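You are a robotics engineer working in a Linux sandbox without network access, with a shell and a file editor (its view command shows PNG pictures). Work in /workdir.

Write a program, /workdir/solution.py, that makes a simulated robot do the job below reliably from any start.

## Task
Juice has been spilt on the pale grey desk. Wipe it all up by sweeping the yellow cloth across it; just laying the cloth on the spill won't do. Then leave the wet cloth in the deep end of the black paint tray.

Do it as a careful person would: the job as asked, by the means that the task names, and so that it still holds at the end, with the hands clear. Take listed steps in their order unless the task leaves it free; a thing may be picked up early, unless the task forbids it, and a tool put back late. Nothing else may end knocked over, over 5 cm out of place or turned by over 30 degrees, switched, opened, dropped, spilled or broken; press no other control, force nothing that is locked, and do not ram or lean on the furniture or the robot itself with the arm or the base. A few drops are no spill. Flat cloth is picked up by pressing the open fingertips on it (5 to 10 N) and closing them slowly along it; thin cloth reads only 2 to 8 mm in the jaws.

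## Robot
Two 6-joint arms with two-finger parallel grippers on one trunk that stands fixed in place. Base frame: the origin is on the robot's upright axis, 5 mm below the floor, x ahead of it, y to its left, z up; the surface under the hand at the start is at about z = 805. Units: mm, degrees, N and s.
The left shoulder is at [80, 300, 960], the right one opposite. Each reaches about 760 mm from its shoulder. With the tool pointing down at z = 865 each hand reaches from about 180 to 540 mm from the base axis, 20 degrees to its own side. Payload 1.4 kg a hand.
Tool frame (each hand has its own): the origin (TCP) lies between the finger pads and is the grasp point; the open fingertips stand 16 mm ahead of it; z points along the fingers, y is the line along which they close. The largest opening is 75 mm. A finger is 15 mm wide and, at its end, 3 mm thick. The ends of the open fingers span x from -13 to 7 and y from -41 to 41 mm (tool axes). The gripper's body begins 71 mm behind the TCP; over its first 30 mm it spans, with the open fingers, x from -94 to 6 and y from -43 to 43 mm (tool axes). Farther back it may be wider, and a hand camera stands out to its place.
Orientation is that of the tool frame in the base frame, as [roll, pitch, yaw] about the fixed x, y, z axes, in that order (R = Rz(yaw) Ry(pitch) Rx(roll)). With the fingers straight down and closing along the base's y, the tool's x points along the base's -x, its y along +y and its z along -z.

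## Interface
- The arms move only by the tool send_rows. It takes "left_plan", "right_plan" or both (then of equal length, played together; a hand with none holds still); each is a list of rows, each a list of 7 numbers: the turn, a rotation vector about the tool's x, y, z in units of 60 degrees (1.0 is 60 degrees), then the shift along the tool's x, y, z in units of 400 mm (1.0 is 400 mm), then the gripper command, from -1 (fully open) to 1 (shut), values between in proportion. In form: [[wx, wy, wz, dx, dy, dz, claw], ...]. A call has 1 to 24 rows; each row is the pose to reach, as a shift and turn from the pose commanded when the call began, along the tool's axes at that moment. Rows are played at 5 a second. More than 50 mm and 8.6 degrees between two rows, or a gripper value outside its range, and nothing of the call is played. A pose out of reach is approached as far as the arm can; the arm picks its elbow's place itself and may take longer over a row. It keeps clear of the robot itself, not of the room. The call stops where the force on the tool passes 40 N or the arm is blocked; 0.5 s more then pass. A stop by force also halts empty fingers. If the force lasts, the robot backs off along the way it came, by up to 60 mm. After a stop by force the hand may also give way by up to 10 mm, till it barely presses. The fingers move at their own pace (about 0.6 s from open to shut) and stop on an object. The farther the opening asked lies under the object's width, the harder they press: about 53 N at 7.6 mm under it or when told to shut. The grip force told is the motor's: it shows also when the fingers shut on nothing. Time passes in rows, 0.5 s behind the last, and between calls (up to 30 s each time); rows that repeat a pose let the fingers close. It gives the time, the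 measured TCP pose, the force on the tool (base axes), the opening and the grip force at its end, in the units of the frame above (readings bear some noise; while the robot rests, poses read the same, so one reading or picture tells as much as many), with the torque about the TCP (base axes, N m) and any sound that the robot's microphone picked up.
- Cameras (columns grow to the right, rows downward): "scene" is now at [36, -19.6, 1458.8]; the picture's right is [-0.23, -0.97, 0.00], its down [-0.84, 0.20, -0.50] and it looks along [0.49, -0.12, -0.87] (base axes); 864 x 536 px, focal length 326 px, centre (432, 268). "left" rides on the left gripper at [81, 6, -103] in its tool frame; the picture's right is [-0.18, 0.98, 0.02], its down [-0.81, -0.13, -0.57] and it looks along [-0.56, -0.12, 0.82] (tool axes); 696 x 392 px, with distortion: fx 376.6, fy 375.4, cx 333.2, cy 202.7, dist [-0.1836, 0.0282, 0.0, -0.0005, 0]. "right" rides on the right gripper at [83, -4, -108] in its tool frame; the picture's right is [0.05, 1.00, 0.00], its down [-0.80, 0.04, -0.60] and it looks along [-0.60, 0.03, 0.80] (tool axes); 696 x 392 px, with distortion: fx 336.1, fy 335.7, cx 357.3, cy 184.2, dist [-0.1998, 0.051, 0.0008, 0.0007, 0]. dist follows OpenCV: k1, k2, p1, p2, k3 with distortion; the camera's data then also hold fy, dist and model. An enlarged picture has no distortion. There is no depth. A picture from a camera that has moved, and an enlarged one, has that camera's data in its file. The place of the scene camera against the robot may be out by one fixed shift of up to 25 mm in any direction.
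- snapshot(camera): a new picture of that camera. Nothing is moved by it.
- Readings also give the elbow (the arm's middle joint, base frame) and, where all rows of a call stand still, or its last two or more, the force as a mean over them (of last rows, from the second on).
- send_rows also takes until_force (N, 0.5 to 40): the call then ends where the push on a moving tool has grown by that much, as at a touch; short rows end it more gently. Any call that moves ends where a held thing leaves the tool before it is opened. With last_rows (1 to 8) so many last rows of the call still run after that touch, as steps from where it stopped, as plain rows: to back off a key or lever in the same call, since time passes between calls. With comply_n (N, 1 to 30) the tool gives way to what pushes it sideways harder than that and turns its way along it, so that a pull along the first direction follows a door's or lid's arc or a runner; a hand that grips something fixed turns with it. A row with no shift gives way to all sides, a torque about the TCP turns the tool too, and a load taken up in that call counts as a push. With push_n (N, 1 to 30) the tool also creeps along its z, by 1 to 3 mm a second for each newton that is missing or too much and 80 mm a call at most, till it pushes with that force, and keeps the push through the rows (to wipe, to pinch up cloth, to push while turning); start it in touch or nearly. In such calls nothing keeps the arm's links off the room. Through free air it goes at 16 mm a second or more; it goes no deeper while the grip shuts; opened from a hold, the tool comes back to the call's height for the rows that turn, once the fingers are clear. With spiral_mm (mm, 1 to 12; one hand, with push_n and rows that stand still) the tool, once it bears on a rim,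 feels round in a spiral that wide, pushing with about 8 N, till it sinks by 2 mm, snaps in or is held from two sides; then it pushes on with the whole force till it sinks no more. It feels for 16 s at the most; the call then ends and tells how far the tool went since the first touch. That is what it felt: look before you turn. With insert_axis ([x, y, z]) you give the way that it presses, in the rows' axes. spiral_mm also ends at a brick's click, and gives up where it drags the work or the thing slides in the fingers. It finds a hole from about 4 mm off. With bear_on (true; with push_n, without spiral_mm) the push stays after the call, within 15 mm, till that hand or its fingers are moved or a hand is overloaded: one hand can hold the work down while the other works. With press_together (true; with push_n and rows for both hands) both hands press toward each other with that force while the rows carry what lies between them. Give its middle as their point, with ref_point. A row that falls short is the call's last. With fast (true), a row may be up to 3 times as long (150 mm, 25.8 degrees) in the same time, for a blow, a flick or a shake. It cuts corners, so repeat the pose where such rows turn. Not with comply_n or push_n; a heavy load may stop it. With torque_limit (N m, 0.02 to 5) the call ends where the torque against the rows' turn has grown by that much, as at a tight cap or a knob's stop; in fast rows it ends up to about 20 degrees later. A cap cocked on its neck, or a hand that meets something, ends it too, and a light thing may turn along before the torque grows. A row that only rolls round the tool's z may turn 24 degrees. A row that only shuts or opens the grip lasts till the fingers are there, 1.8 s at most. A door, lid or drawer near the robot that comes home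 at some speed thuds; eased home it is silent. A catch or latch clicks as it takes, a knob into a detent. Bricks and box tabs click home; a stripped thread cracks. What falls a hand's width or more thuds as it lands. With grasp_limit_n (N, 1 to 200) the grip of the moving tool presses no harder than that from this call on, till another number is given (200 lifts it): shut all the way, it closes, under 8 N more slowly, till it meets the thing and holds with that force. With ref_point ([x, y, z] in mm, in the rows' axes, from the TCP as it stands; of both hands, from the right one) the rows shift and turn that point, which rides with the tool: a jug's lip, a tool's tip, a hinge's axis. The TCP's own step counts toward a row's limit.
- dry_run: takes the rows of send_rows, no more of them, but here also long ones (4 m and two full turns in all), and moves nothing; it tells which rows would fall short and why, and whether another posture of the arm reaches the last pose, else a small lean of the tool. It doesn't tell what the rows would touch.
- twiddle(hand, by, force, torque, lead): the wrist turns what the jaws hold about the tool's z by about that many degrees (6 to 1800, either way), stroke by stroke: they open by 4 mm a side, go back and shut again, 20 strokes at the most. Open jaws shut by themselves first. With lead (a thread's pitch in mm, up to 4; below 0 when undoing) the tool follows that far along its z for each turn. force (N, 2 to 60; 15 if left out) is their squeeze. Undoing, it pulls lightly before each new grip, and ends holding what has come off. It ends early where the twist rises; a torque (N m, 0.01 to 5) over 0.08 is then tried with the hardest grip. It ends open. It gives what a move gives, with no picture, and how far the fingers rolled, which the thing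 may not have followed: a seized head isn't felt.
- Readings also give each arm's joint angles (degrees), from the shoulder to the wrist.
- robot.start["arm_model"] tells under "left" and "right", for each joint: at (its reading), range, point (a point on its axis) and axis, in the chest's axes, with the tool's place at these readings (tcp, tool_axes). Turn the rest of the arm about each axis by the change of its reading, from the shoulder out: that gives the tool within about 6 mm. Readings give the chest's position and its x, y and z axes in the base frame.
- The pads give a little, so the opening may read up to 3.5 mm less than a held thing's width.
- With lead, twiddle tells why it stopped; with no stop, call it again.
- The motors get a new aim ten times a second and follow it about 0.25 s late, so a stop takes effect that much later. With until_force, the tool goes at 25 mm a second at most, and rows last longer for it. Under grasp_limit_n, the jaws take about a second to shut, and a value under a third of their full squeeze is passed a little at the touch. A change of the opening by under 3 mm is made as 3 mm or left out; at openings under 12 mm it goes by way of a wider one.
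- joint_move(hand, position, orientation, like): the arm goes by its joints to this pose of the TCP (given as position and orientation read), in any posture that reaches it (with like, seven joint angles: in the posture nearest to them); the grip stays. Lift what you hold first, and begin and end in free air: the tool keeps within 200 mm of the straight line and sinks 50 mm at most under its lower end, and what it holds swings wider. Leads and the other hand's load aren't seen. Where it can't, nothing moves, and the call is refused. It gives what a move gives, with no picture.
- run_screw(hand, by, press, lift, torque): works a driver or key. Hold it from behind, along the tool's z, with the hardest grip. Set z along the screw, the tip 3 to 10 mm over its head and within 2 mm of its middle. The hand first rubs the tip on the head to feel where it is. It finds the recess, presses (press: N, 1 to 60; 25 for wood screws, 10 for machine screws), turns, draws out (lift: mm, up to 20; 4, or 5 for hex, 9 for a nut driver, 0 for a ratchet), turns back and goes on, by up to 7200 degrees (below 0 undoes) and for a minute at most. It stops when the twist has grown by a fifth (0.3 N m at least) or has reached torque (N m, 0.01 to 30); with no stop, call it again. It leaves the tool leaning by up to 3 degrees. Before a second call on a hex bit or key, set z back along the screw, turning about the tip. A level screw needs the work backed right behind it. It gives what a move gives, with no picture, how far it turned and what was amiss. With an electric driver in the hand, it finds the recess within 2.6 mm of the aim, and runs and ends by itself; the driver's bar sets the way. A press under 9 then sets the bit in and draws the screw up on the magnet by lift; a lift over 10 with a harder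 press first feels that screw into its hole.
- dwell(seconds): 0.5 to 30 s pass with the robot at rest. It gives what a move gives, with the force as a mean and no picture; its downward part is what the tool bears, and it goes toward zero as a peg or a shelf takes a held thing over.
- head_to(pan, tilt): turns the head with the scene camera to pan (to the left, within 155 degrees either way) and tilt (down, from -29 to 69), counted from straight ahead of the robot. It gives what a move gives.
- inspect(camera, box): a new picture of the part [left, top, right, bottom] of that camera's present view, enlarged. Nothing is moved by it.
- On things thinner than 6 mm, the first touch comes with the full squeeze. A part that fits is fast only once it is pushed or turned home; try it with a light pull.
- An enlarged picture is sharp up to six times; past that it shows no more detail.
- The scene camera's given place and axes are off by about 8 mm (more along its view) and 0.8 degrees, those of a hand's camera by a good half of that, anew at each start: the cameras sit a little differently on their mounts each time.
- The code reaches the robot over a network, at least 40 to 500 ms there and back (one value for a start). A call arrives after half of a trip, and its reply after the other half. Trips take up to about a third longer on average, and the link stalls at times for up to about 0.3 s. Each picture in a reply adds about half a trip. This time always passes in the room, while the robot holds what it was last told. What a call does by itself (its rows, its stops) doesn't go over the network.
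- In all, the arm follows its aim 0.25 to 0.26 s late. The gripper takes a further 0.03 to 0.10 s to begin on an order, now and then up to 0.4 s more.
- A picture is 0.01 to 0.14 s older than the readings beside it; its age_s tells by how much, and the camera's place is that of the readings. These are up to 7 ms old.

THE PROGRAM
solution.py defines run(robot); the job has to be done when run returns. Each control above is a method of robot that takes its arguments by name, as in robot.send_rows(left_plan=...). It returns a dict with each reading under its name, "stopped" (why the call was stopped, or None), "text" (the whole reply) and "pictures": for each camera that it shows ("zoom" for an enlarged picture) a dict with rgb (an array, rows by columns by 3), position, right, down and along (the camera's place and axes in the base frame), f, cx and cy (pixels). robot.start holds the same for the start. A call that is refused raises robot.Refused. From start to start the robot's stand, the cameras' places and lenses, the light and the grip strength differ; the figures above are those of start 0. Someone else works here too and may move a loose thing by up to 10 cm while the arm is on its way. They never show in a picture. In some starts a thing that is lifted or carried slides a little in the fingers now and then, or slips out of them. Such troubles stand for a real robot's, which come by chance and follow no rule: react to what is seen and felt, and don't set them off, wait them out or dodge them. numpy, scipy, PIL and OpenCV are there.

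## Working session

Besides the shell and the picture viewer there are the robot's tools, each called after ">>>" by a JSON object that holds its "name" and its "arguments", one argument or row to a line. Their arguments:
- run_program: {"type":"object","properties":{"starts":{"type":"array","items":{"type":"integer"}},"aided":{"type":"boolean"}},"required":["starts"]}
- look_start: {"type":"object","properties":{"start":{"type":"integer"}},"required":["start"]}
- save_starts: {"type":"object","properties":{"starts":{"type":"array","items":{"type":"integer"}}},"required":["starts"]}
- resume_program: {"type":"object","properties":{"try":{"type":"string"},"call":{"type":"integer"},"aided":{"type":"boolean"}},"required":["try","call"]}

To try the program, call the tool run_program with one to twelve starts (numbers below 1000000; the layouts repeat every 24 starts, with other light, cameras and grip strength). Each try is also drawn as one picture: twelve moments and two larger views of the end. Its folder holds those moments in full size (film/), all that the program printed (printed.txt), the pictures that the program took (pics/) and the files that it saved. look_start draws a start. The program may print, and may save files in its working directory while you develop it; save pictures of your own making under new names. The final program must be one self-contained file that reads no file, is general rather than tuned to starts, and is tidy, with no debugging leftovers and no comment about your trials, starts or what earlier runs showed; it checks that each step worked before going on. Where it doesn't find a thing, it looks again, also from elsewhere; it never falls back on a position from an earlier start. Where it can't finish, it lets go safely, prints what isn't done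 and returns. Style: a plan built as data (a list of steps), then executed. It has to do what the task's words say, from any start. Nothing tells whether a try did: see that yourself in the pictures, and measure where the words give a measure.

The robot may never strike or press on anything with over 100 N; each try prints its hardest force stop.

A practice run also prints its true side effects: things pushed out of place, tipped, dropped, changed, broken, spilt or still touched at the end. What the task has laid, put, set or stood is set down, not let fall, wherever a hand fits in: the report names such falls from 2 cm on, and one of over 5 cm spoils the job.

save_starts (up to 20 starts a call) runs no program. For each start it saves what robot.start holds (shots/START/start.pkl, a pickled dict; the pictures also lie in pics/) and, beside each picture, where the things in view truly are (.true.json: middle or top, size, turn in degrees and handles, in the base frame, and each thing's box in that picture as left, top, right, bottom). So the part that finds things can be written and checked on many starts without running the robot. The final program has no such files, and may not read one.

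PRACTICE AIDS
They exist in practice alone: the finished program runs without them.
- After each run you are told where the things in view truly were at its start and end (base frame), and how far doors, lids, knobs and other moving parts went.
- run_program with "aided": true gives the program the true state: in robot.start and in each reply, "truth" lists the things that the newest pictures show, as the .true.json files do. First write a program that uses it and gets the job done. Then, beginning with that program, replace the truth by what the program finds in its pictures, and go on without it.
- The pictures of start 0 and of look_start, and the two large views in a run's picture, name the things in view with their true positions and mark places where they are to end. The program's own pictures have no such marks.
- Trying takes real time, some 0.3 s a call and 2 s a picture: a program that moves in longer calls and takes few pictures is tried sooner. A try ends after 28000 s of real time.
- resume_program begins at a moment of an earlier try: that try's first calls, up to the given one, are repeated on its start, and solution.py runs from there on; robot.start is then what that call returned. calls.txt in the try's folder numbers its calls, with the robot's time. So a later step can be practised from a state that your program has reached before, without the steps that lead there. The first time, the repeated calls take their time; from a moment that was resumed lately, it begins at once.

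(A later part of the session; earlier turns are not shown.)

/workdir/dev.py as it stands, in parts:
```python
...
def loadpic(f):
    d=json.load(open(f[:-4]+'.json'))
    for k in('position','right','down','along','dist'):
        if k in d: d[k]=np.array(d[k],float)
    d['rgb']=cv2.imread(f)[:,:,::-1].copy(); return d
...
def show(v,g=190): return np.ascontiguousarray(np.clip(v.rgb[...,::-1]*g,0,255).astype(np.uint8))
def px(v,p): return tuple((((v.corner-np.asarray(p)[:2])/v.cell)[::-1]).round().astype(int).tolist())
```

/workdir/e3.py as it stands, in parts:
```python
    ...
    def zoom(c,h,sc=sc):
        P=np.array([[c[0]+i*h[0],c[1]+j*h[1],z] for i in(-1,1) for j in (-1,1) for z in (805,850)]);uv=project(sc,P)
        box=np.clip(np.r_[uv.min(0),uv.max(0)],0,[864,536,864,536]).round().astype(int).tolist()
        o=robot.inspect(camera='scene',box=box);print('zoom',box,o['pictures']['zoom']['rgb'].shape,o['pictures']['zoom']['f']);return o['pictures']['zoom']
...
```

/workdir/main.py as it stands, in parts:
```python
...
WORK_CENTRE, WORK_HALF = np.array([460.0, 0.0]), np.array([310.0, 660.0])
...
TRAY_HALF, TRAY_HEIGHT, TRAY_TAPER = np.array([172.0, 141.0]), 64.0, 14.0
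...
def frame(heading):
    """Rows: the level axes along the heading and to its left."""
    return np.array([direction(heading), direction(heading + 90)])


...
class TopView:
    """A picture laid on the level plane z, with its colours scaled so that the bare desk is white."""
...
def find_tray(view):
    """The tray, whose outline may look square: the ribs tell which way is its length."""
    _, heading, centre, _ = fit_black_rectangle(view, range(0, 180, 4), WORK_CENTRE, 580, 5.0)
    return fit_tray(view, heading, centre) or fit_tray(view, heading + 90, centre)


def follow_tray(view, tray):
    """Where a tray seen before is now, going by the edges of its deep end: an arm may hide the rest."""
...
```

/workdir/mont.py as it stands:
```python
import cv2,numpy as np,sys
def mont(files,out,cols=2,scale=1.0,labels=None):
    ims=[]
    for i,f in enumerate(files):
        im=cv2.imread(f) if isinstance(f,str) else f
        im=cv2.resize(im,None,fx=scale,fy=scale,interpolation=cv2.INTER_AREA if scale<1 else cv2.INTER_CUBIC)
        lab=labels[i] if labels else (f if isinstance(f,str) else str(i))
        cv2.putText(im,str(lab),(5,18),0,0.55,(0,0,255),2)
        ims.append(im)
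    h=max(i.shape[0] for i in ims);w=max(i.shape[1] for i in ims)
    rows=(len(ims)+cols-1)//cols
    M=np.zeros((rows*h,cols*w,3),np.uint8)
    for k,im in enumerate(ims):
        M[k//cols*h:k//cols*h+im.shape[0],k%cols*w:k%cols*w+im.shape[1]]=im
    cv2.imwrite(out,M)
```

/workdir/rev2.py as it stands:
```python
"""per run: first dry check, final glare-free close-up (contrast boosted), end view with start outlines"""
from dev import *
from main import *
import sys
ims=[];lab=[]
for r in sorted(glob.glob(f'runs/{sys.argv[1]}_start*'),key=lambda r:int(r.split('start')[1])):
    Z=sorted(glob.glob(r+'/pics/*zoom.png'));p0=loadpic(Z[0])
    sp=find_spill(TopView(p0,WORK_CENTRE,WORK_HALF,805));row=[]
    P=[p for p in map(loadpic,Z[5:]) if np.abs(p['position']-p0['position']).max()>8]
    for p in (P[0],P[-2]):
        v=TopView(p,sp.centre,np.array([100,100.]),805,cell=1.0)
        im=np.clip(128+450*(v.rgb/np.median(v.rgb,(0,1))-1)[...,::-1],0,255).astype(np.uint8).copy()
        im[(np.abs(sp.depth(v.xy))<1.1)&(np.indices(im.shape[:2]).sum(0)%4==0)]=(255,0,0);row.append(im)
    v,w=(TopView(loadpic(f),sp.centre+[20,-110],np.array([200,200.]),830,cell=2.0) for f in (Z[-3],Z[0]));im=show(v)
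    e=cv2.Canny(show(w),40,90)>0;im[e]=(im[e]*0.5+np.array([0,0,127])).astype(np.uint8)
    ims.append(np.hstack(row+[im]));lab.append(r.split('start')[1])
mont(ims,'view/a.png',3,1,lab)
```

>>> {"name": "run_program", "arguments": {
  "starts": [7222,7246,7200,7201,7202,7205,7206,7210,7214,7219,7220,7221]
}}

```text
start 7222: the program ran to its end; ended at 143 s after 87 calls; force stops 0; side effects: none; picture: runs/018_start7222/film.png
truly, at the start (base frame, mm): yellow cleaning cloth middle [410.0, 255.0, 813.0], its own corners [[381.0, 182.0, 796.0], [439.0, 194.0, 797.0], [383.0, 316.0, 800.0], [461.0, 233.0, 797.0]], 37% lying open; paint tray middle [471.0, -204.0, 826.0], turned -89.0 degrees; drinking glass middle [650.0, 285.0, 839.0], turned 58.0 degrees; crumpled sandwich wrapper middle [653.0, 108.0, 816.0]; filler jar middle [646.0, 533.0, 888.0], turned 121.0 degrees; lime middle [731.0, 383.0, 814.0], turned 93.0 degrees; filler jar lid middle [646.0, 533.0, 971.0], turned 121.0 degrees; green lunch bag middle [747.0, -177.0, 885.0]; crumpled snack packet middle [639.0, -20.0, 822.0]; green flask middle [780.0, 220.0, 907.0], turned 134.0 degrees; flask stopper middle [780.0, 220.0, 1025.0], turned 134.0 degrees; black tool pouch middle [38.0, -510.0, 808.0]
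truly, at the end (base frame, mm): yellow cleaning cloth middle [483.0, -97.0, 821.0], its own corners [[540.0, -154.0, 801.0], [532.0, -75.0, 804.0], [416.0, -140.0, 800.0], [504.0, -79.0, 800.0]], 29% lying open; paint tray middle [471.0, -204.0, 826.0], turned -89.0 degrees; black tool pouch middle [38.0, -510.0, 808.0]; filler jar middle [646.0, 533.0, 888.0], turned 121.0 degrees; glove box middle [191.0, -859.0, 834.0], turned -98.0 degrees
Done: no juice is seen on the desk, and the cloth lies in the tray's deep end.

start 7246: the program ran to its end; ended at 168 s after 87 calls; force stops 0; side effects: none; picture: runs/018_start7246/film.png
truly, at the start (base frame, mm): yellow cleaning cloth middle [410.0, 255.0, 813.0], its own corners [[381.0, 182.0, 796.0], [439.0, 194.0, 797.0], [383.0, 316.0, 800.0], [461.0, 233.0, 797.0]], 37% lying open; paint tray middle [471.0, -204.0, 826.0], turned -89.0 degrees; drinking glass middle [650.0, 285.0, 839.0], turned 58.0 degrees; crumpled sandwich wrapper middle [653.0, 108.0, 816.0]; filler jar middle [646.0, 533.0, 888.0], turned 121.0 degrees; lime middle [731.0, 383.0, 814.0], turned 93.0 degrees; filler jar lid middle [646.0, 533.0, 971.0], turned 121.0 degrees; green lunch bag middle [747.0, -177.0, 885.0]; crumpled snack packet middle [639.0, -20.0, 822.0]; green flask middle [780.0, 220.0, 907.0], turned 134.0 degrees; flask stopper middle [780.0, 220.0, 1025.0], turned 134.0 degrees; black tool pouch middle [38.0, -510.0, 808.0]
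truly, at the end (base frame, mm): yellow cleaning cloth middle [468.0, -105.0, 818.0], its own corners [[525.0, -129.0, 801.0], [492.0, -129.0, 801.0], [419.0, -135.0, 803.0], [484.0, -76.0, 800.0]], 29% lying open; paint tray middle [471.0, -204.0, 826.0], turned -89.0 degrees; black tool pouch middle [38.0, -510.0, 808.0]; filler jar middle [646.0, 533.0, 888.0], turned 121.0 degrees; glove box middle [191.0, -859.0, 834.0], turned -98.0 degrees
Done: no juice is seen on the desk, and the cloth lies in the tray's deep end.

start 7200: the program ran to its end; ended at 201 s after 122 calls; force stops 0; side effects: none; picture: runs/018_start7200/film.png
truly, at the start (base frame, mm): yellow cleaning cloth middle [368.0, 292.0, 819.0], its own corners [[443.0, 232.0, 809.0], [422.0, 304.0, 809.0], [273.0, 350.0, 806.0], [396.0, 337.0, 829.0]], 42% lying open; paint tray middle [482.0, -188.0, 837.0], turned -84.0 degrees; drinking glass middle [539.0, 361.0, 850.0], turned 70.0 degrees; crumpled sandwich wrapper middle [636.0, 139.0, 827.0]; green flask middle [700.0, 283.0, 918.0], turned 80.0 degrees; lime middle [689.0, 420.0, 825.0], turned 98.0 degrees; filler jar middle [591.0, 562.0, 899.0], turned 126.0 degrees; flask stopper middle [700.0, 283.0, 1036.0], turned 80.0 degrees; filler jar lid middle [591.0, 562.0, 982.0], turned 126.0 degrees; crumpled snack packet middle [633.0, 10.0, 833.0]; green lunch bag middle [755.0, -136.0, 895.0]; black tool pouch middle [78.0, -532.0, 819.0]; tape measure middle [790.0, 405.0, 823.0], turned 68.0 degrees
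truly, at the end (base frame, mm): yellow cleaning cloth middle [485.0, -129.0, 824.0], its own corners [[588.0, -115.0, 812.0], [460.0, -90.0, 811.0], [374.0, -169.0, 826.0], [452.0, -96.0, 829.0]], 35% lying open; paint tray middle [490.0, -196.0, 837.0], turned -85.0 degrees; black tool pouch middle [78.0, -532.0, 819.0]; drinking glass middle [539.0, 361.0, 850.0], turned 70.0 degrees; filler jar middle [591.0, 562.0, 899.0], turned 126.0 degrees; glove box middle [243.0, -829.0, 760.0], turned 169.0 degrees
Setback in 'see that the cloth lies well': 24% of the cloth is seen outside the rim and 0% short of the deep end.
Setback in 'get the cloth ready for the tray': the jaws shut on nothing.
Done: no juice is seen on the desk, and the cloth lies in the tray's deep end.

start 7201: the program ran to its end; ended at 167 s after 90 calls; force stops 0; side effects: none; picture: runs/018_start7201/film.png
truly, at the start (base frame, mm): yellow cleaning cloth middle [514.0, 284.0, 808.0], its own corners [[530.0, 321.0, 797.0], [559.0, 380.0, 800.0], [408.0, 306.0, 803.0], [536.0, 318.0, 827.0]], 42% lying open; paint tray middle [498.0, -215.0, 826.0], turned -92.0 degrees; drinking glass middle [632.0, 306.0, 840.0], turned 103.0 degrees; crumpled sandwich wrapper middle [692.0, 90.0, 817.0]; filler jar middle [701.0, 514.0, 889.0], turned 118.0 degrees; filler jar lid middle [701.0, 514.0, 972.0], turned 118.0 degrees; crumpled snack packet middle [673.0, -38.0, 823.0]; green lunch bag middle [775.0, -198.0, 886.0]; lime middle [781.0, 361.0, 815.0], turned 91.0 degrees; black tool pouch middle [53.0, -504.0, 809.0]; green flask middle [807.0, 190.0, 908.0], turned 144.0 degrees; flask stopper middle [807.0, 190.0, 1026.0], turned 144.0 degrees
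truly, at the end (base frame, mm): yellow cleaning cloth middle [518.0, -111.0, 817.0], its own corners [[517.0, -97.0, 801.0], [505.0, -62.0, 829.0], [422.0, -82.0, 804.0], [531.0, -89.0, 836.0]], 31% lying open; paint tray middle [498.0, -215.0, 826.0], turned -92.0 degrees; black tool pouch middle [53.0, -504.0, 809.0]; glove box middle [173.0, -786.0, 750.0], turned 87.0 degrees; drinking glass middle [632.0, 306.0, 840.0], turned 103.0 degrees
Done: no juice is seen on the desk, and the cloth lies in the tray's deep end.

start 7202: the program ran to its end; ended at 160 s after 85 calls; force stops 0; side effects: none; picture: runs/018_start7202/film.png
truly, at the start (base frame, mm): yellow cleaning cloth middle [349.0, 209.0, 811.0], its own corners [[381.0, 187.0, 802.0], [403.0, 304.0, 804.0], [246.0, 269.0, 809.0], [392.0, 231.0, 820.0]], 47% lying open; paint tray middle [387.0, -320.0, 831.0], turned -90.0 degrees; drinking glass middle [546.0, 274.0, 845.0], turned 82.0 degrees; filler jar middle [566.0, 415.0, 894.0], turned 120.0 degrees; filler jar lid middle [566.0, 415.0, 977.0], turned 120.0 degrees; crumpled snack packet middle [555.0, -137.0, 828.0]; lime middle [650.0, 265.0, 820.0], turned 92.0 degrees; green lunch bag middle [662.0, -295.0, 890.0]; green flask middle [660.0, 151.0, 913.0], turned 104.0 degrees; masking tape roll middle [618.0, 533.0, 823.0], turned 90.0 degrees; flask stopper middle [660.0, 151.0, 1031.0], turned 104.0 degrees; crumpled sandwich wrapper middle [570.0, -9.0, 822.0]; tape measure middle [755.0, 255.0, 835.0], turned 87.0 degrees; plastic cup middle [659.0, -29.0, 846.0], turned 53.0 degrees; green carrier bag middle [780.0, 457.0, 850.0]; sports bottle cap middle [766.0, 456.0, 973.0], turned 90.0 degrees
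truly, at the end (base frame, mm): yellow cleaning cloth middle [389.0, -227.0, 821.0], its own corners [[382.0, -256.0, 806.0], [361.0, -195.0, 806.0], [289.0, -205.0, 809.0], [386.0, -209.0, 806.0]], 27% lying open; paint tray middle [387.0, -320.0, 831.0], turned -90.0 degrees; filler jar middle [566.0, 415.0, 894.0], turned 120.0 degrees; drinking glass middle [546.0, 274.0, 845.0], turned 82.0 degrees; masking tape roll middle [618.0, 533.0, 823.0], turned 90.0 degrees; black tool pouch middle [-50.0, -623.0, 814.0]
Done: no juice is seen on the desk, and the cloth lies in the tray's deep end.

start 7205: the program ran to its end; ended at 171 s after 88 calls; force stops 0; side effects: none; picture: runs/018_start7205/film.png
truly, at the start (base frame, mm): yellow cleaning cloth middle [408.0, 296.0, 809.0], its own corners [[502.0, 205.0, 803.0], [488.0, 363.0, 802.0], [300.0, 352.0, 811.0], [425.0, 334.0, 813.0]], 61% lying open; paint tray middle [470.0, -211.0, 831.0], turned -84.0 degrees; drinking glass middle [565.0, 348.0, 845.0], turned 74.0 degrees; filler jar middle [574.0, 539.0, 894.0], turned 126.0 degrees; green flask middle [696.0, 312.0, 913.0], turned 91.0 degrees; lime middle [673.0, 398.0, 820.0], turned 98.0 degrees; crumpled sandwich wrapper middle [622.0, 117.0, 822.0]; flask stopper middle [696.0, 312.0, 1031.0], turned 91.0 degrees; crumpled snack packet middle [620.0, -12.0, 828.0]; green lunch bag middle [742.0, -157.0, 890.0]; plastic cup middle [757.0, 117.0, 846.0], turned 56.0 degrees; black tool pouch middle [68.0, -557.0, 814.0]; masking tape roll middle [614.0, 661.0, 823.0], turned 96.0 degrees; tape measure middle [810.0, 406.0, 818.0], turned 91.0 degrees
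truly, at the end (base frame, mm): yellow cleaning cloth middle [474.0, -103.0, 821.0], its own corners [[450.0, -81.0, 806.0], [501.0, -53.0, 806.0], [389.0, -71.0, 812.0], [479.0, -100.0, 852.0]], 28% lying open; paint tray middle [470.0, -211.0, 831.0], turned -84.0 degrees; black tool pouch middle [68.0, -557.0, 814.0]; filler jar middle [574.0, 539.0, 894.0], turned 126.0 degrees; drinking glass middle [565.0, 348.0, 845.0], turned 74.0 degrees; glove box middle [200.0, -817.0, 755.0], turned 97.0 degrees; masking tape roll middle [614.0, 661.0, 823.0], turned 96.0 degrees; lime middle [673.0, 398.0, 820.0], turned 98.0 degrees
Done: no juice is seen on the desk, and the cloth lies in the tray's deep end.

start 7206: the program ran to its end; ended at 160 s after 86 calls; force stops 0; side effects: none; picture: runs/018_start7206/film.png
truly, at the start (base frame, mm): yellow cleaning cloth middle [353.0, 255.0, 825.0], its own corners [[370.0, 292.0, 811.0], [308.0, 351.0, 811.0], [308.0, 293.0, 850.0], [454.0, 204.0, 817.0]], 38% lying open; paint tray middle [353.0, -322.0, 839.0], turned -96.0 degrees; drinking glass middle [545.0, 216.0, 853.0], turned 99.0 degrees; crumpled snack packet middle [541.0, -160.0, 837.0]; filler jar middle [607.0, 389.0, 902.0], turned 114.0 degrees; green lunch bag middle [631.0, -327.0, 899.0]; filler jar lid middle [607.0, 389.0, 986.0], turned 114.0 degrees; lime middle [676.0, 231.0, 828.0], turned 87.0 degrees; crumpled sandwich wrapper middle [568.0, -34.0, 831.0]; plastic cup middle [671.0, -130.0, 854.0], turned 130.0 degrees; green flask middle [653.0, 74.0, 921.0], turned 31.0 degrees; masking tape roll middle [670.0, 501.0, 831.0], turned 84.0 degrees; flask stopper middle [653.0, 74.0, 1039.0], turned 31.0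 degrees; crumpled tissue middle [779.0, -258.0, 824.0]; tape measure middle [773.0, 191.0, 826.0], turned -130.0 degrees; green carrier bag middle [824.0, 409.0, 859.0]
truly, at the end (base frame, mm): yellow cleaning cloth middle [361.0, -219.0, 830.0], its own corners [[351.0, -179.0, 815.0], [318.0, -187.0, 815.0], [309.0, -259.0, 820.0], [393.0, -186.0, 815.0]], 27% lying open; paint tray middle [353.0, -322.0, 839.0], turned -96.0 degrees; filler jar middle [607.0, 389.0, 902.0], turned 114.0 degrees; drinking glass middle [545.0, 216.0, 853.0], turned 99.0 degrees; green lunch bag middle [631.0, -327.0, 899.0]
Done: no juice is seen on the desk, and the cloth lies in the tray's deep end.

start 7210: the program ran to its end; ended at 159 s after 92 calls; force stops 0; side effects: none; picture: runs/018_start7210/film.png
truly, at the start (base frame, mm): yellow cleaning cloth middle [469.0, 266.0, 827.0], its own corners [[518.0, 206.0, 811.0], [461.0, 266.0, 810.0], [363.0, 327.0, 819.0], [506.0, 317.0, 829.0]], 39% lying open; paint tray middle [456.0, -244.0, 839.0], turned -92.0 degrees; drinking glass middle [595.0, 264.0, 853.0], turned 133.0 degrees; filler jar middle [670.0, 483.0, 902.0], turned 118.0 degrees; crumpled snack packet middle [634.0, -69.0, 836.0]; green lunch bag middle [733.0, -231.0, 899.0]; filler jar lid middle [670.0, 483.0, 985.0], turned 118.0 degrees; lime middle [747.0, 329.0, 828.0], turned 90.0 degrees; crumpled sandwich wrapper middle [654.0, 58.0, 830.0]; green flask middle [758.0, 139.0, 921.0], turned 35.0 degrees; flask stopper middle [758.0, 139.0, 1039.0], turned 35.0 degrees; masking tape roll middle [727.0, 598.0, 831.0], turned 88.0 degrees; plastic cup middle [767.0, -47.0, 854.0], turned 73.0 degrees
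truly, at the end (base frame, mm): yellow cleaning cloth middle [471.0, -142.0, 830.0], its own corners [[574.0, -130.0, 814.0], [458.0, -150.0, 814.0], [388.0, -130.0, 814.0], [462.0, -109.0, 823.0]], 27% lying open; paint tray middle [455.0, -251.0, 839.0], turned -92.0 degrees; black tool pouch middle [7.0, -526.0, 822.0]; filler jar middle [670.0, 483.0, 902.0], turned 118.0 degrees; drinking glass middle [595.0, 264.0, 853.0], turned 133.0 degrees
Done: no juice is seen on the desk, and the cloth lies in the tray's deep end.

start 7214: the program ran to its end; ended at 174 s after 89 calls; force stops 0; side effects: none; picture: runs/018_start7214/film.png
truly, at the start (base frame, mm): yellow cleaning cloth middle [446.0, 304.0, 819.0], its own corners [[498.0, 246.0, 803.0], [438.0, 304.0, 803.0], [338.0, 359.0, 812.0], [481.0, 356.0, 821.0]], 39% lying open; paint tray middle [457.0, -206.0, 834.0], turned -90.0 degrees; drinking glass middle [595.0, 288.0, 845.0], turned 87.0 degrees; crumpled sandwich wrapper middle [641.0, 105.0, 823.0]; filler jar middle [636.0, 530.0, 894.0], turned 120.0 degrees; lime middle [721.0, 380.0, 820.0], turned 92.0 degrees; filler jar lid middle [636.0, 530.0, 978.0], turned 120.0 degrees; green flask middle [750.0, 228.0, 913.0], turned 49.0 degrees; green lunch bag middle [734.0, -180.0, 891.0]; crumpled snack packet middle [627.0, -23.0, 829.0]; flask stopper middle [750.0, 228.0, 1031.0], turned 49.0 degrees; black tool pouch middle [23.0, -510.0, 815.0]
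truly, at the end (base frame, mm): yellow cleaning cloth middle [461.0, -117.0, 820.0], its own corners [[550.0, -94.0, 809.0], [448.0, -54.0, 807.0], [350.0, -138.0, 816.0], [446.0, -74.0, 817.0]], 36% lying open; paint tray middle [457.0, -206.0, 834.0], turned -90.0 degrees; black tool pouch middle [23.0, -510.0, 815.0]; glove box middle [215.0, -767.0, 755.0], turned 96.0 degrees; filler jar middle [636.0, 530.0, 894.0], turned 120.0 degrees; drinking glass middle [595.0, 288.0, 845.0], turned 87.0 degrees; bottle cap middle [644.0, -775.0, 1054.0], turned 73.0 degrees
Done: no juice is seen on the desk, and the cloth lies in the tray's deep end.

start 7219: the program ran to its end; ended at 259 s after 124 calls; force stops 0; side effects: none; picture: runs/018_start7219/film.png
truly, at the start (base frame, mm): yellow cleaning cloth middle [394.0, 208.0, 817.0], its own corners [[444.0, 109.0, 809.0], [413.0, 204.0, 801.0], [314.0, 165.0, 793.0], [417.0, 281.0, 801.0]], 37% lying open; paint tray middle [438.0, -254.0, 830.0], turned -92.0 degrees; drinking glass middle [644.0, 230.0, 843.0], turned 106.0 degrees; filler jar middle [648.0, 474.0, 892.0], turned 118.0 degrees; crumpled snack packet middle [615.0, -78.0, 826.0]; filler jar lid middle [648.0, 474.0, 975.0], turned 118.0 degrees; green lunch bag middle [715.0, -239.0, 889.0]; lime middle [726.0, 320.0, 818.0], turned 90.0 degrees; crumpled sandwich wrapper middle [635.0, 49.0, 821.0]; green flask middle [754.0, 212.0, 911.0], turned 74.0 degrees; flask stopper middle [754.0, 212.0, 1029.0], turned 74.0 degrees; masking tape roll middle [704.0, 589.0, 821.0], turned 88.0 degrees; plastic cup middle [725.0, -27.0, 844.0], turned 59.0 degrees
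truly, at the end (base frame, mm): yellow cleaning cloth middle [444.0, -156.0, 820.0], its own corners [[546.0, -197.0, 806.0], [433.0, -133.0, 815.0], [379.0, -164.0, 813.0], [435.0, -105.0, 836.0]], 34% lying open; paint tray middle [438.0, -253.0, 830.0], turned -92.0 degrees; black tool pouch middle [-8.0, -539.0, 812.0]; filler jar middle [648.0, 474.0, 892.0], turned 118.0 degrees; glove box middle [214.0, -832.0, 753.0], turned 104.0 degrees
Setback in 'wipe up the juice': about 318 square mm of juice are still seen.
Setback in 'wipe up the juice': about 202 square mm of juice are still seen.
Done: no juice is seen on the desk, and the cloth lies in the tray's deep end.

start 7220: the program ran to its end; ended at 139 s after 87 calls; force stops 0; side effects: none; picture: runs/018_start7220/film.png
truly, at the start (base frame, mm): yellow cleaning cloth middle [448.0, 296.0, 820.0], its own corners [[500.0, 238.0, 804.0], [440.0, 296.0, 804.0], [340.0, 352.0, 813.0], [483.0, 348.0, 822.0]], 39% lying open; paint tray middle [459.0, -214.0, 835.0], turned -90.0 degrees; drinking glass middle [594.0, 307.0, 847.0], turned 116.0 degrees; filler jar middle [639.0, 522.0, 895.0], turned 120.0 degrees; crumpled sandwich wrapper middle [643.0, 97.0, 824.0]; lime middle [723.0, 371.0, 822.0], turned 92.0 degrees; filler jar lid middle [639.0, 522.0, 979.0], turned 120.0 degrees; green lunch bag middle [735.0, -188.0, 892.0]; crumpled snack packet middle [629.0, -31.0, 830.0]; green flask middle [749.0, 192.0, 914.0], turned 80.0 degrees; flask stopper middle [749.0, 192.0, 1032.0], turned 80.0 degrees
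truly, at the end (base frame, mm): yellow cleaning cloth middle [465.0, -115.0, 821.0], its own corners [[571.0, -72.0, 808.0], [429.0, -108.0, 814.0], [380.0, -99.0, 809.0], [456.0, -90.0, 823.0]], 32% lying open; paint tray middle [458.0, -205.0, 835.0], turned -90.0 degrees; black tool pouch middle [24.0, -517.0, 816.0]; filler jar middle [639.0, 522.0, 895.0], turned 120.0 degrees; drinking glass middle [594.0, 307.0, 847.0], turned 116.0 degrees
Done: no juice is seen on the desk, and the cloth lies in the tray's deep end.

start 7221: the program ran to its end; ended at 149 s after 88 calls; force stops 0; side effects: none; picture: runs/018_start7221/film.png
truly, at the start (base frame, mm): yellow cleaning cloth middle [449.0, 228.0, 819.0], its own corners [[493.0, 164.0, 803.0], [441.0, 229.0, 802.0], [348.0, 297.0, 811.0], [490.0, 276.0, 821.0]], 39% lying open; paint tray middle [447.0, -381.0, 832.0], turned -129.0 degrees; drinking glass middle [577.0, 189.0, 845.0], turned 120.0 degrees; crumpled snack packet middle [587.0, -118.0, 828.0]; filler jar middle [666.0, 429.0, 894.0], turned 113.0 degrees; filler jar lid middle [666.0, 429.0, 977.0], turned 113.0 degrees; green lunch bag middle [728.0, -334.0, 891.0]; lime middle [731.0, 269.0, 820.0], turned 85.0 degrees; crumpled sandwich wrapper middle [618.0, 7.0, 822.0]; masking tape roll middle [732.0, 539.0, 823.0], turned 83.0 degrees; tape measure middle [819.0, 239.0, 841.0], turned 142.0 degrees; green flask middle [794.0, 125.0, 913.0], turned 55.0 degrees; crumpled tissue middle [823.0, -222.0, 816.0]; plastic cup middle [729.0, 11.0, 846.0], turned 136.0 degrees
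truly, at the end (base frame, mm): yellow cleaning cloth middle [521.0, -312.0, 818.0], its own corners [[636.0, -345.0, 822.0], [503.0, -282.0, 806.0], [431.0, -230.0, 815.0], [476.0, -397.0, 859.0]], 61% lying open; paint tray middle [447.0, -381.0, 832.0], turned -129.0 degrees; filler jar middle [666.0, 429.0, 894.0], turned 113.0 degrees; black tool pouch middle [-72.0, -526.0, 814.0]; tall water bottle middle [507.0, -869.0, 894.0], turned 168.0 degrees
Done: no juice is seen on the desk, and the cloth lies in the tray's deep end.
```

```bash
cd /workdir && python rev2.py 018 && python -c "
from PIL import Image; print(Image.open('view/a.png').size)"
```

```text
(1800, 800)
```

View /workdir/view/a.png

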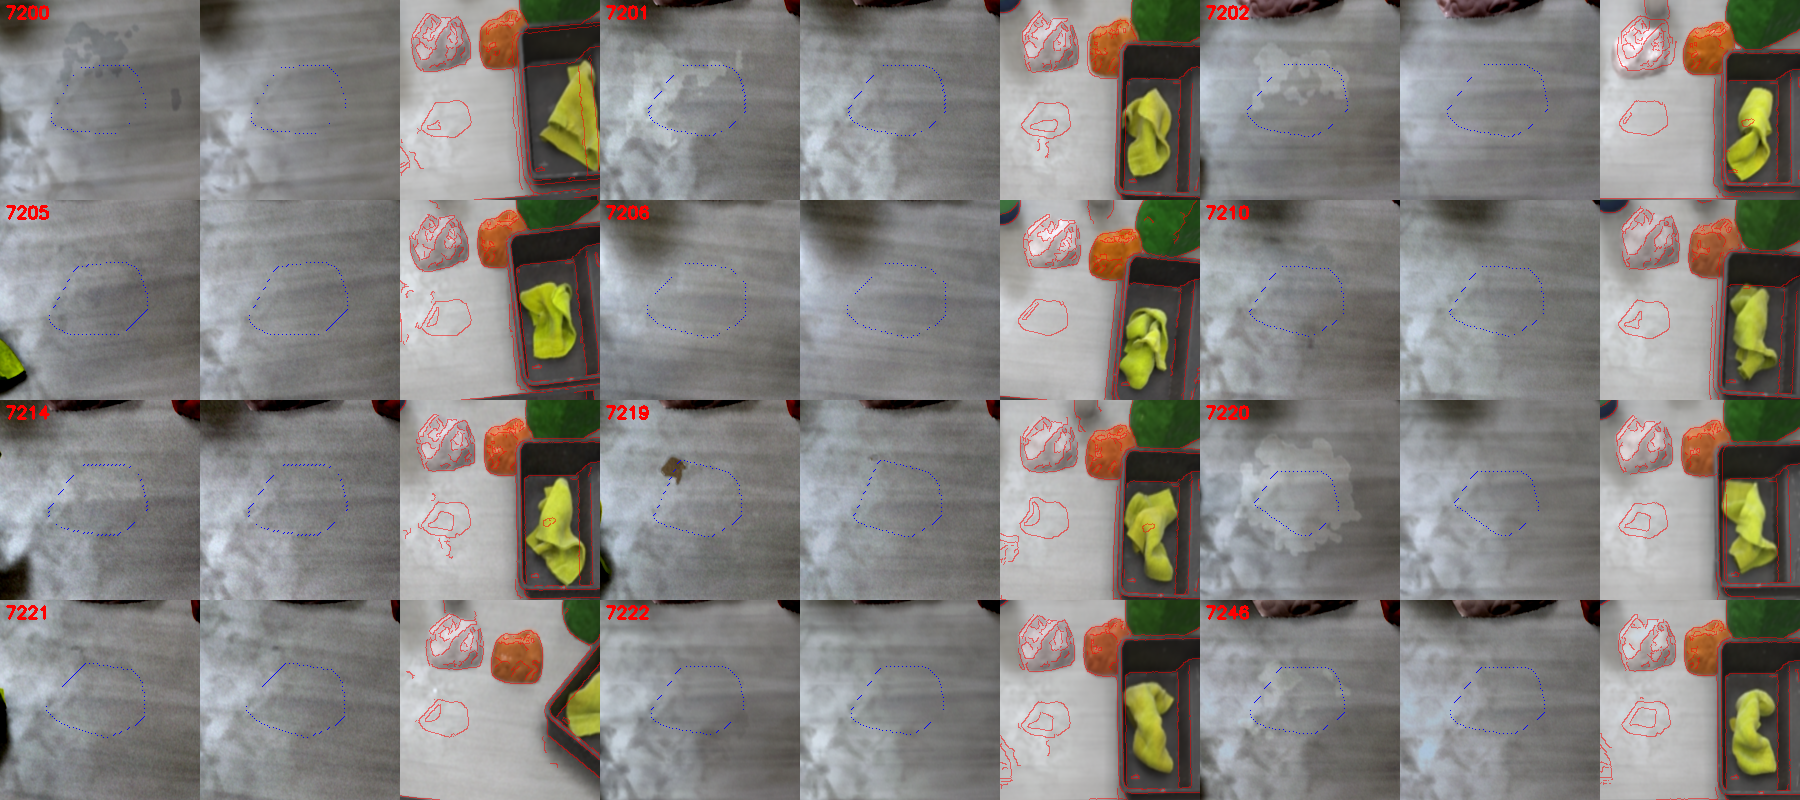

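View /workdir/runs/018_start7200/film.png

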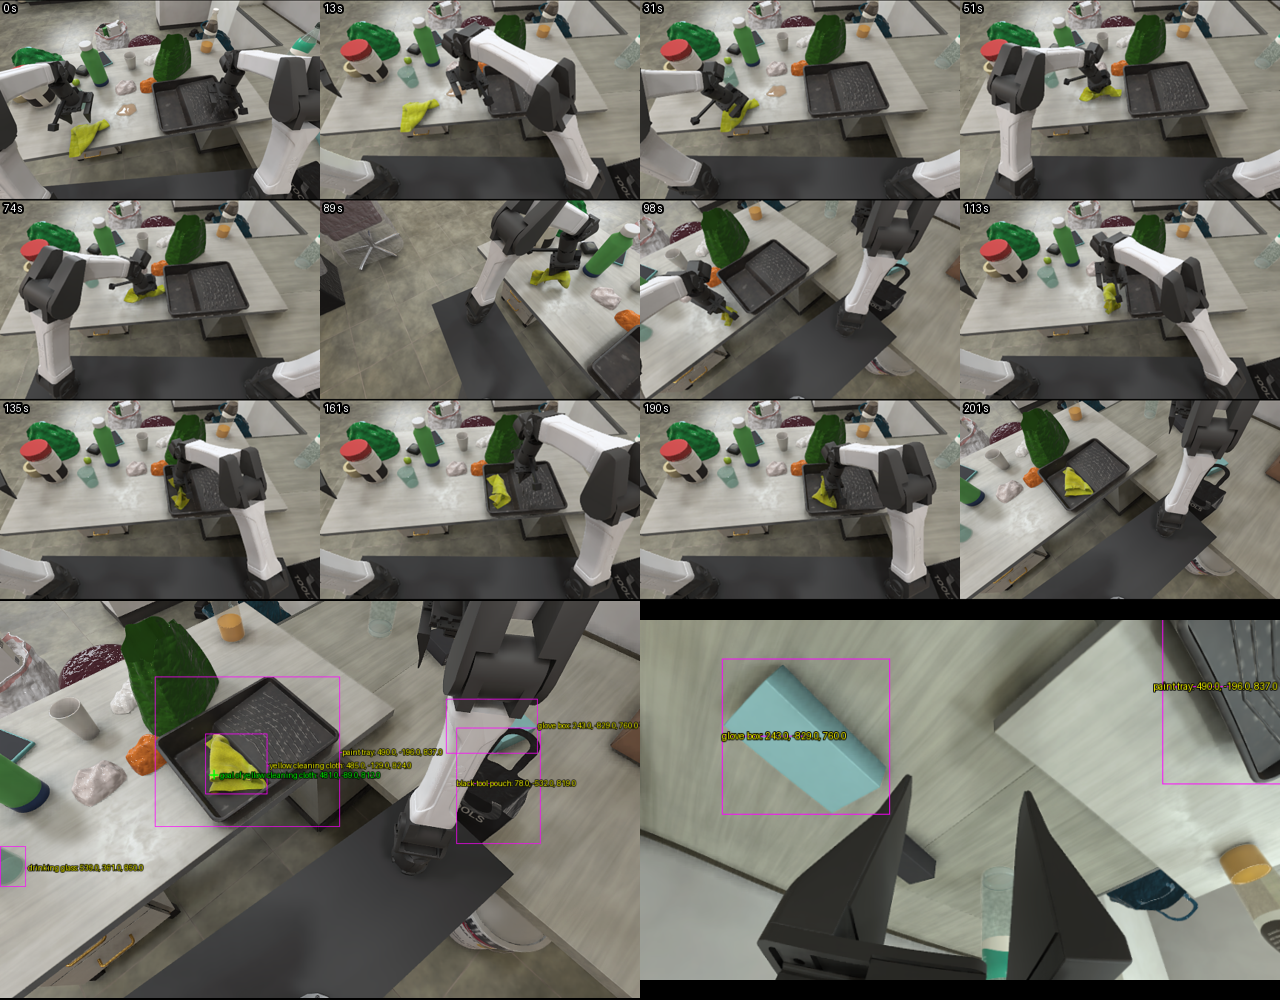

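View /workdir/runs/018_start7221/film.png

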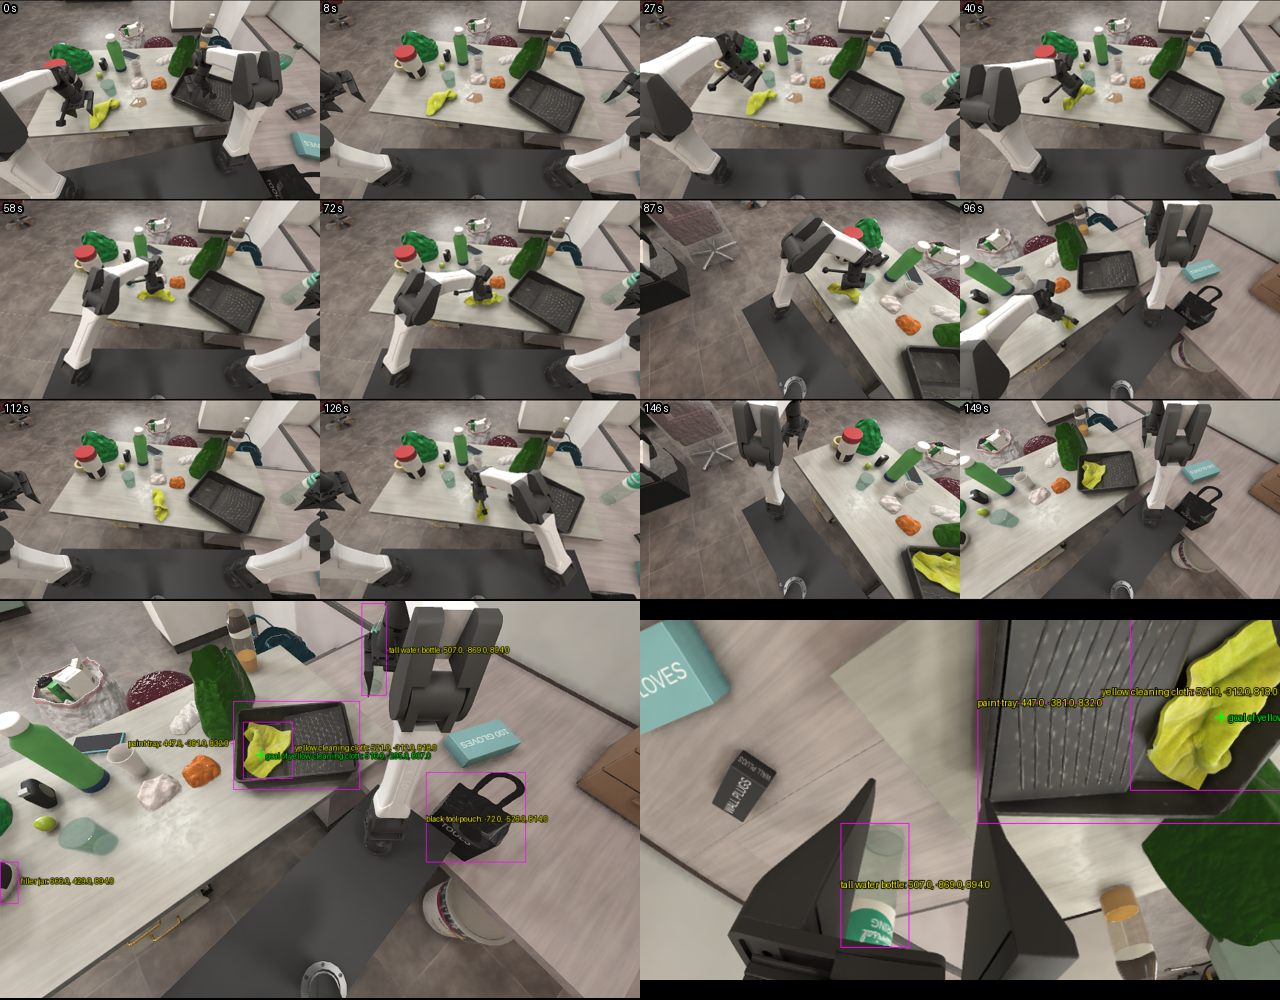

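```bash
cd /workdir && cat dev.py | head -60; ls runs/018_start7200/pics | tail -30; tail -50 runs/018_start7200/calls.txt | cut -c1-160
```

```text
import json,pickle,numpy as np,cv2,glob,os
from scipy.spatial.transform import Rotation as Rot
from mont import mont
S=[s for s in range(24) if s!=4]
def start(s): return pickle.load(open(f'/workdir/shots/{s}/start.pkl','rb'))
def truth(s,c='scene'): return {t['name']:t for t in json.load(open(f'/workdir/shots/{s}/pics/000_{c}.true.json'))['things']}
def loadpic(f):
    d=json.load(open(f[:-4]+'.json'))
    for k in('position','right','down','along','dist'):
        if k in d: d[k]=np.array(d[k],float)
    d['rgb']=cv2.imread(f)[:,:,::-1].copy(); return d
def proj(p,P):
    d=np.asarray(P,float)-p['position']; z=d@p['along']; x=d@p['right']/z; y=d@p['down']/z
    if 'dist' in p:
        k=p['dist'];r=x*x+y*y;g=1+k[0]*r+k[1]*r*r; x=x*g;y=y*g
    return np.stack([p['cx']+p['f']*x,p['cy']+p.get('fy',p['f'])*y],-1)
import re
D=[0,2,3,6,7,9,12,13,16,17,19,21]
def data(s):
    r=f'/workdir/runs/006_start{s}';F=sorted(glob.glob(r+'/pics/*zoom.png'))
    d=dict(zip(('desk','tray','open','shut'),map(loadpic,F)))
    for l in open(r+'/printed.txt'):
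        k=l.split()[0] if l.split() else ''
        if k in('hover','shut','touch'): d['p_'+k]=np.array([float(x) for x in re.findall(r'-?\d+\.?\d*(?:e[-+]\d+)?',l)])
    return d
def show(v,g=190): return np.ascontiguousarray(np.clip(v.rgb[...,::-1]*g,0,255).astype(np.uint8))
def px(v,p): return tuple((((v.corner-np.asarray(p)[:2])/v.cell)[::-1]).round().astype(int).tolist())
074_scene.json
074_scene.png
075_zoom.json
075_zoom.png
077_zoom.json
077_zoom.png
092_zoom.json
092_zoom.png
103_zoom.json
103_zoom.png
104_zoom.json
104_zoom.png
106_zoom.json
106_zoom.png
118_zoom.json
118_zoom.png
120_zoom.json
120_zoom.png
133_zoom.json
133_zoom.png
141_zoom.json
141_zoom.png
143_scene.json
143_scene.png
144_zoom.json
144_zoom.png
146_scene.json
146_scene.png
147_zoom.json
147_zoom.png
73 127.7 s send_rows
74 127.7 s inspect
75 130.1 s send_rows
76 131.8 s send_rows
77 133.6 s send_rows
78 135.4 s send_rows
79 136.7 s send_rows
80 138.5 s send_rows
81 139.3 s send_rows
82 142.8 s send_rows
83 142.9 s inspect
84 144.1 s inspect
85 147.2 s send_rows
86 147.2 s inspect
87 148.5 s send_rows
88 150.2 s send_rows
89 152.0 s send_rows
90 153.8 s send_rows
91 155.5 s send_rows
92 157.9 s send_rows
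93 158.8 s send_rows
94 160.6 s send_rows
95 163.2 s send_rows
96 163.2 s inspect
97 167.1 s send_rows
98 167.1 s inspect
99 168.3 s send_rows
100 170.1 s send_rows
101 171.9 s send_rows
102 173.6 s send_rows
103 175.4 s send_rows
104 179.6 s send_rows
105 180.5 s send_rows
106 182.3 s send_rows
107 183.3 s send_rows
108 184.2 s send_rows
109 184.3 s inspect
110 186.6 s send_rows
111 188.4 s send_rows
112 190.1 s send_rows
113 191.5 s send_rows
114 193.2 s send_rows
115 195.8 s send_rows
116 195.9 s inspect
117 198.9 s head_to
118 198.9 s snapshot
119 199.0 s inspect
120 201.3 s head_to
121 201.3 s snapshot
122 201.4 s inspect
```

```bash
cd /workdir && cat > t40.py <<'E'
from dev import *
from main import *
import sys
r=sys.argv[1]
Z=sorted(glob.glob(r+'/pics/*zoom.png'))
p0=loadpic(Z[0]);desk=float(sys.argv[2])
tray=find_tray(TopView(p0,WORK_CENTRE,WORK_HALF,805+TRAY_HEIGHT))
print('first',tray[:3])
ims=[];lab=[]
for f in Z:
    p=loadpic(f)
    if np.abs(p['position']-p0['position']).max()>8 or abs(p['f']/p0['f']-1)>0.15: continue
    v=TopView(p,WORK_CENTRE,WORK_HALF,desk+TRAY_HEIGHT)
    t=find_tray(v);u=follow_tray(v,tray)
    print(f[-12:],t and (t.centre.round(),t.half.round(),t.heading),'same' if u is tray else (u and (u.centre.round(),u.heading)))
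    w=TopView(p,tray.centre+[0,40],np.array([220,250.]),desk+TRAY_HEIGHT,cell=1.25);im=show(w)
    for q,c in((tray,(0,0,255)),(t,(0,255,0))):
        if q is None: continue
        pts=[px(w,q.centre+(np.array(k)*q.half)@frame(q.heading)) for k in((1,1),(1,-1),(-1,-1),(-1,1))]
        cv2.polylines(im,[np.array(pts)],True,c,1);cv2.circle(im,px(w,q.well),3,c,-1)
    ims.append(im);lab.append(f[-12:-9])
mont(ims[:1]+ims[-11:],'view/a.png',4,1,lab[:1]+lab[-11:])
E
python t40.py runs/018_start7200 805
```

```text
first (array([ 497.6741733, -207.2988059]), array([176.      , 146.199952]), 95)
008_zoom.png (array([ 498., -207.]), array([176., 146.]), 95) same
022_zoom.png (array([ 497., -205.]), array([176., 146.]), 95) same
024_zoom.png (array([ 498., -207.]), array([176., 146.]), 95) same
034_zoom.png (array([ 498., -207.]), array([176., 146.]), 95) same
038_zoom.png (array([ 498., -205.]), array([176., 146.]), 95) same
042_zoom.png (array([ 498., -205.]), array([176., 146.]), 95) same
048_zoom.png (array([ 498., -205.]), array([176., 146.]), 95) same
075_zoom.png (array([ 498., -205.]), array([176., 146.]), 95) same
077_zoom.png None same
092_zoom.png None same
103_zoom.png (array([ 502., -243.]), array([156., 146.]), 95) (array([ 499., -221.]), 95)
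104_zoom.png (array([ 502., -243.]), array([156., 146.]), 95) (array([ 499., -221.]), 95)
106_zoom.png (array([ 501., -220.]), array([176., 148.]), 96) (array([ 499., -221.]), 95)
118_zoom.png (array([ 504., -223.]), array([156., 146.]), 94) same
120_zoom.png None same
133_zoom.png (array([ 518., -197.]), array([176., 132.]), 94) (array([ 502., -201.]), 93)
141_zoom.png (array([ 506., -215.]), array([176., 146.]), 94) (array([ 507., -217.]), 95)
```

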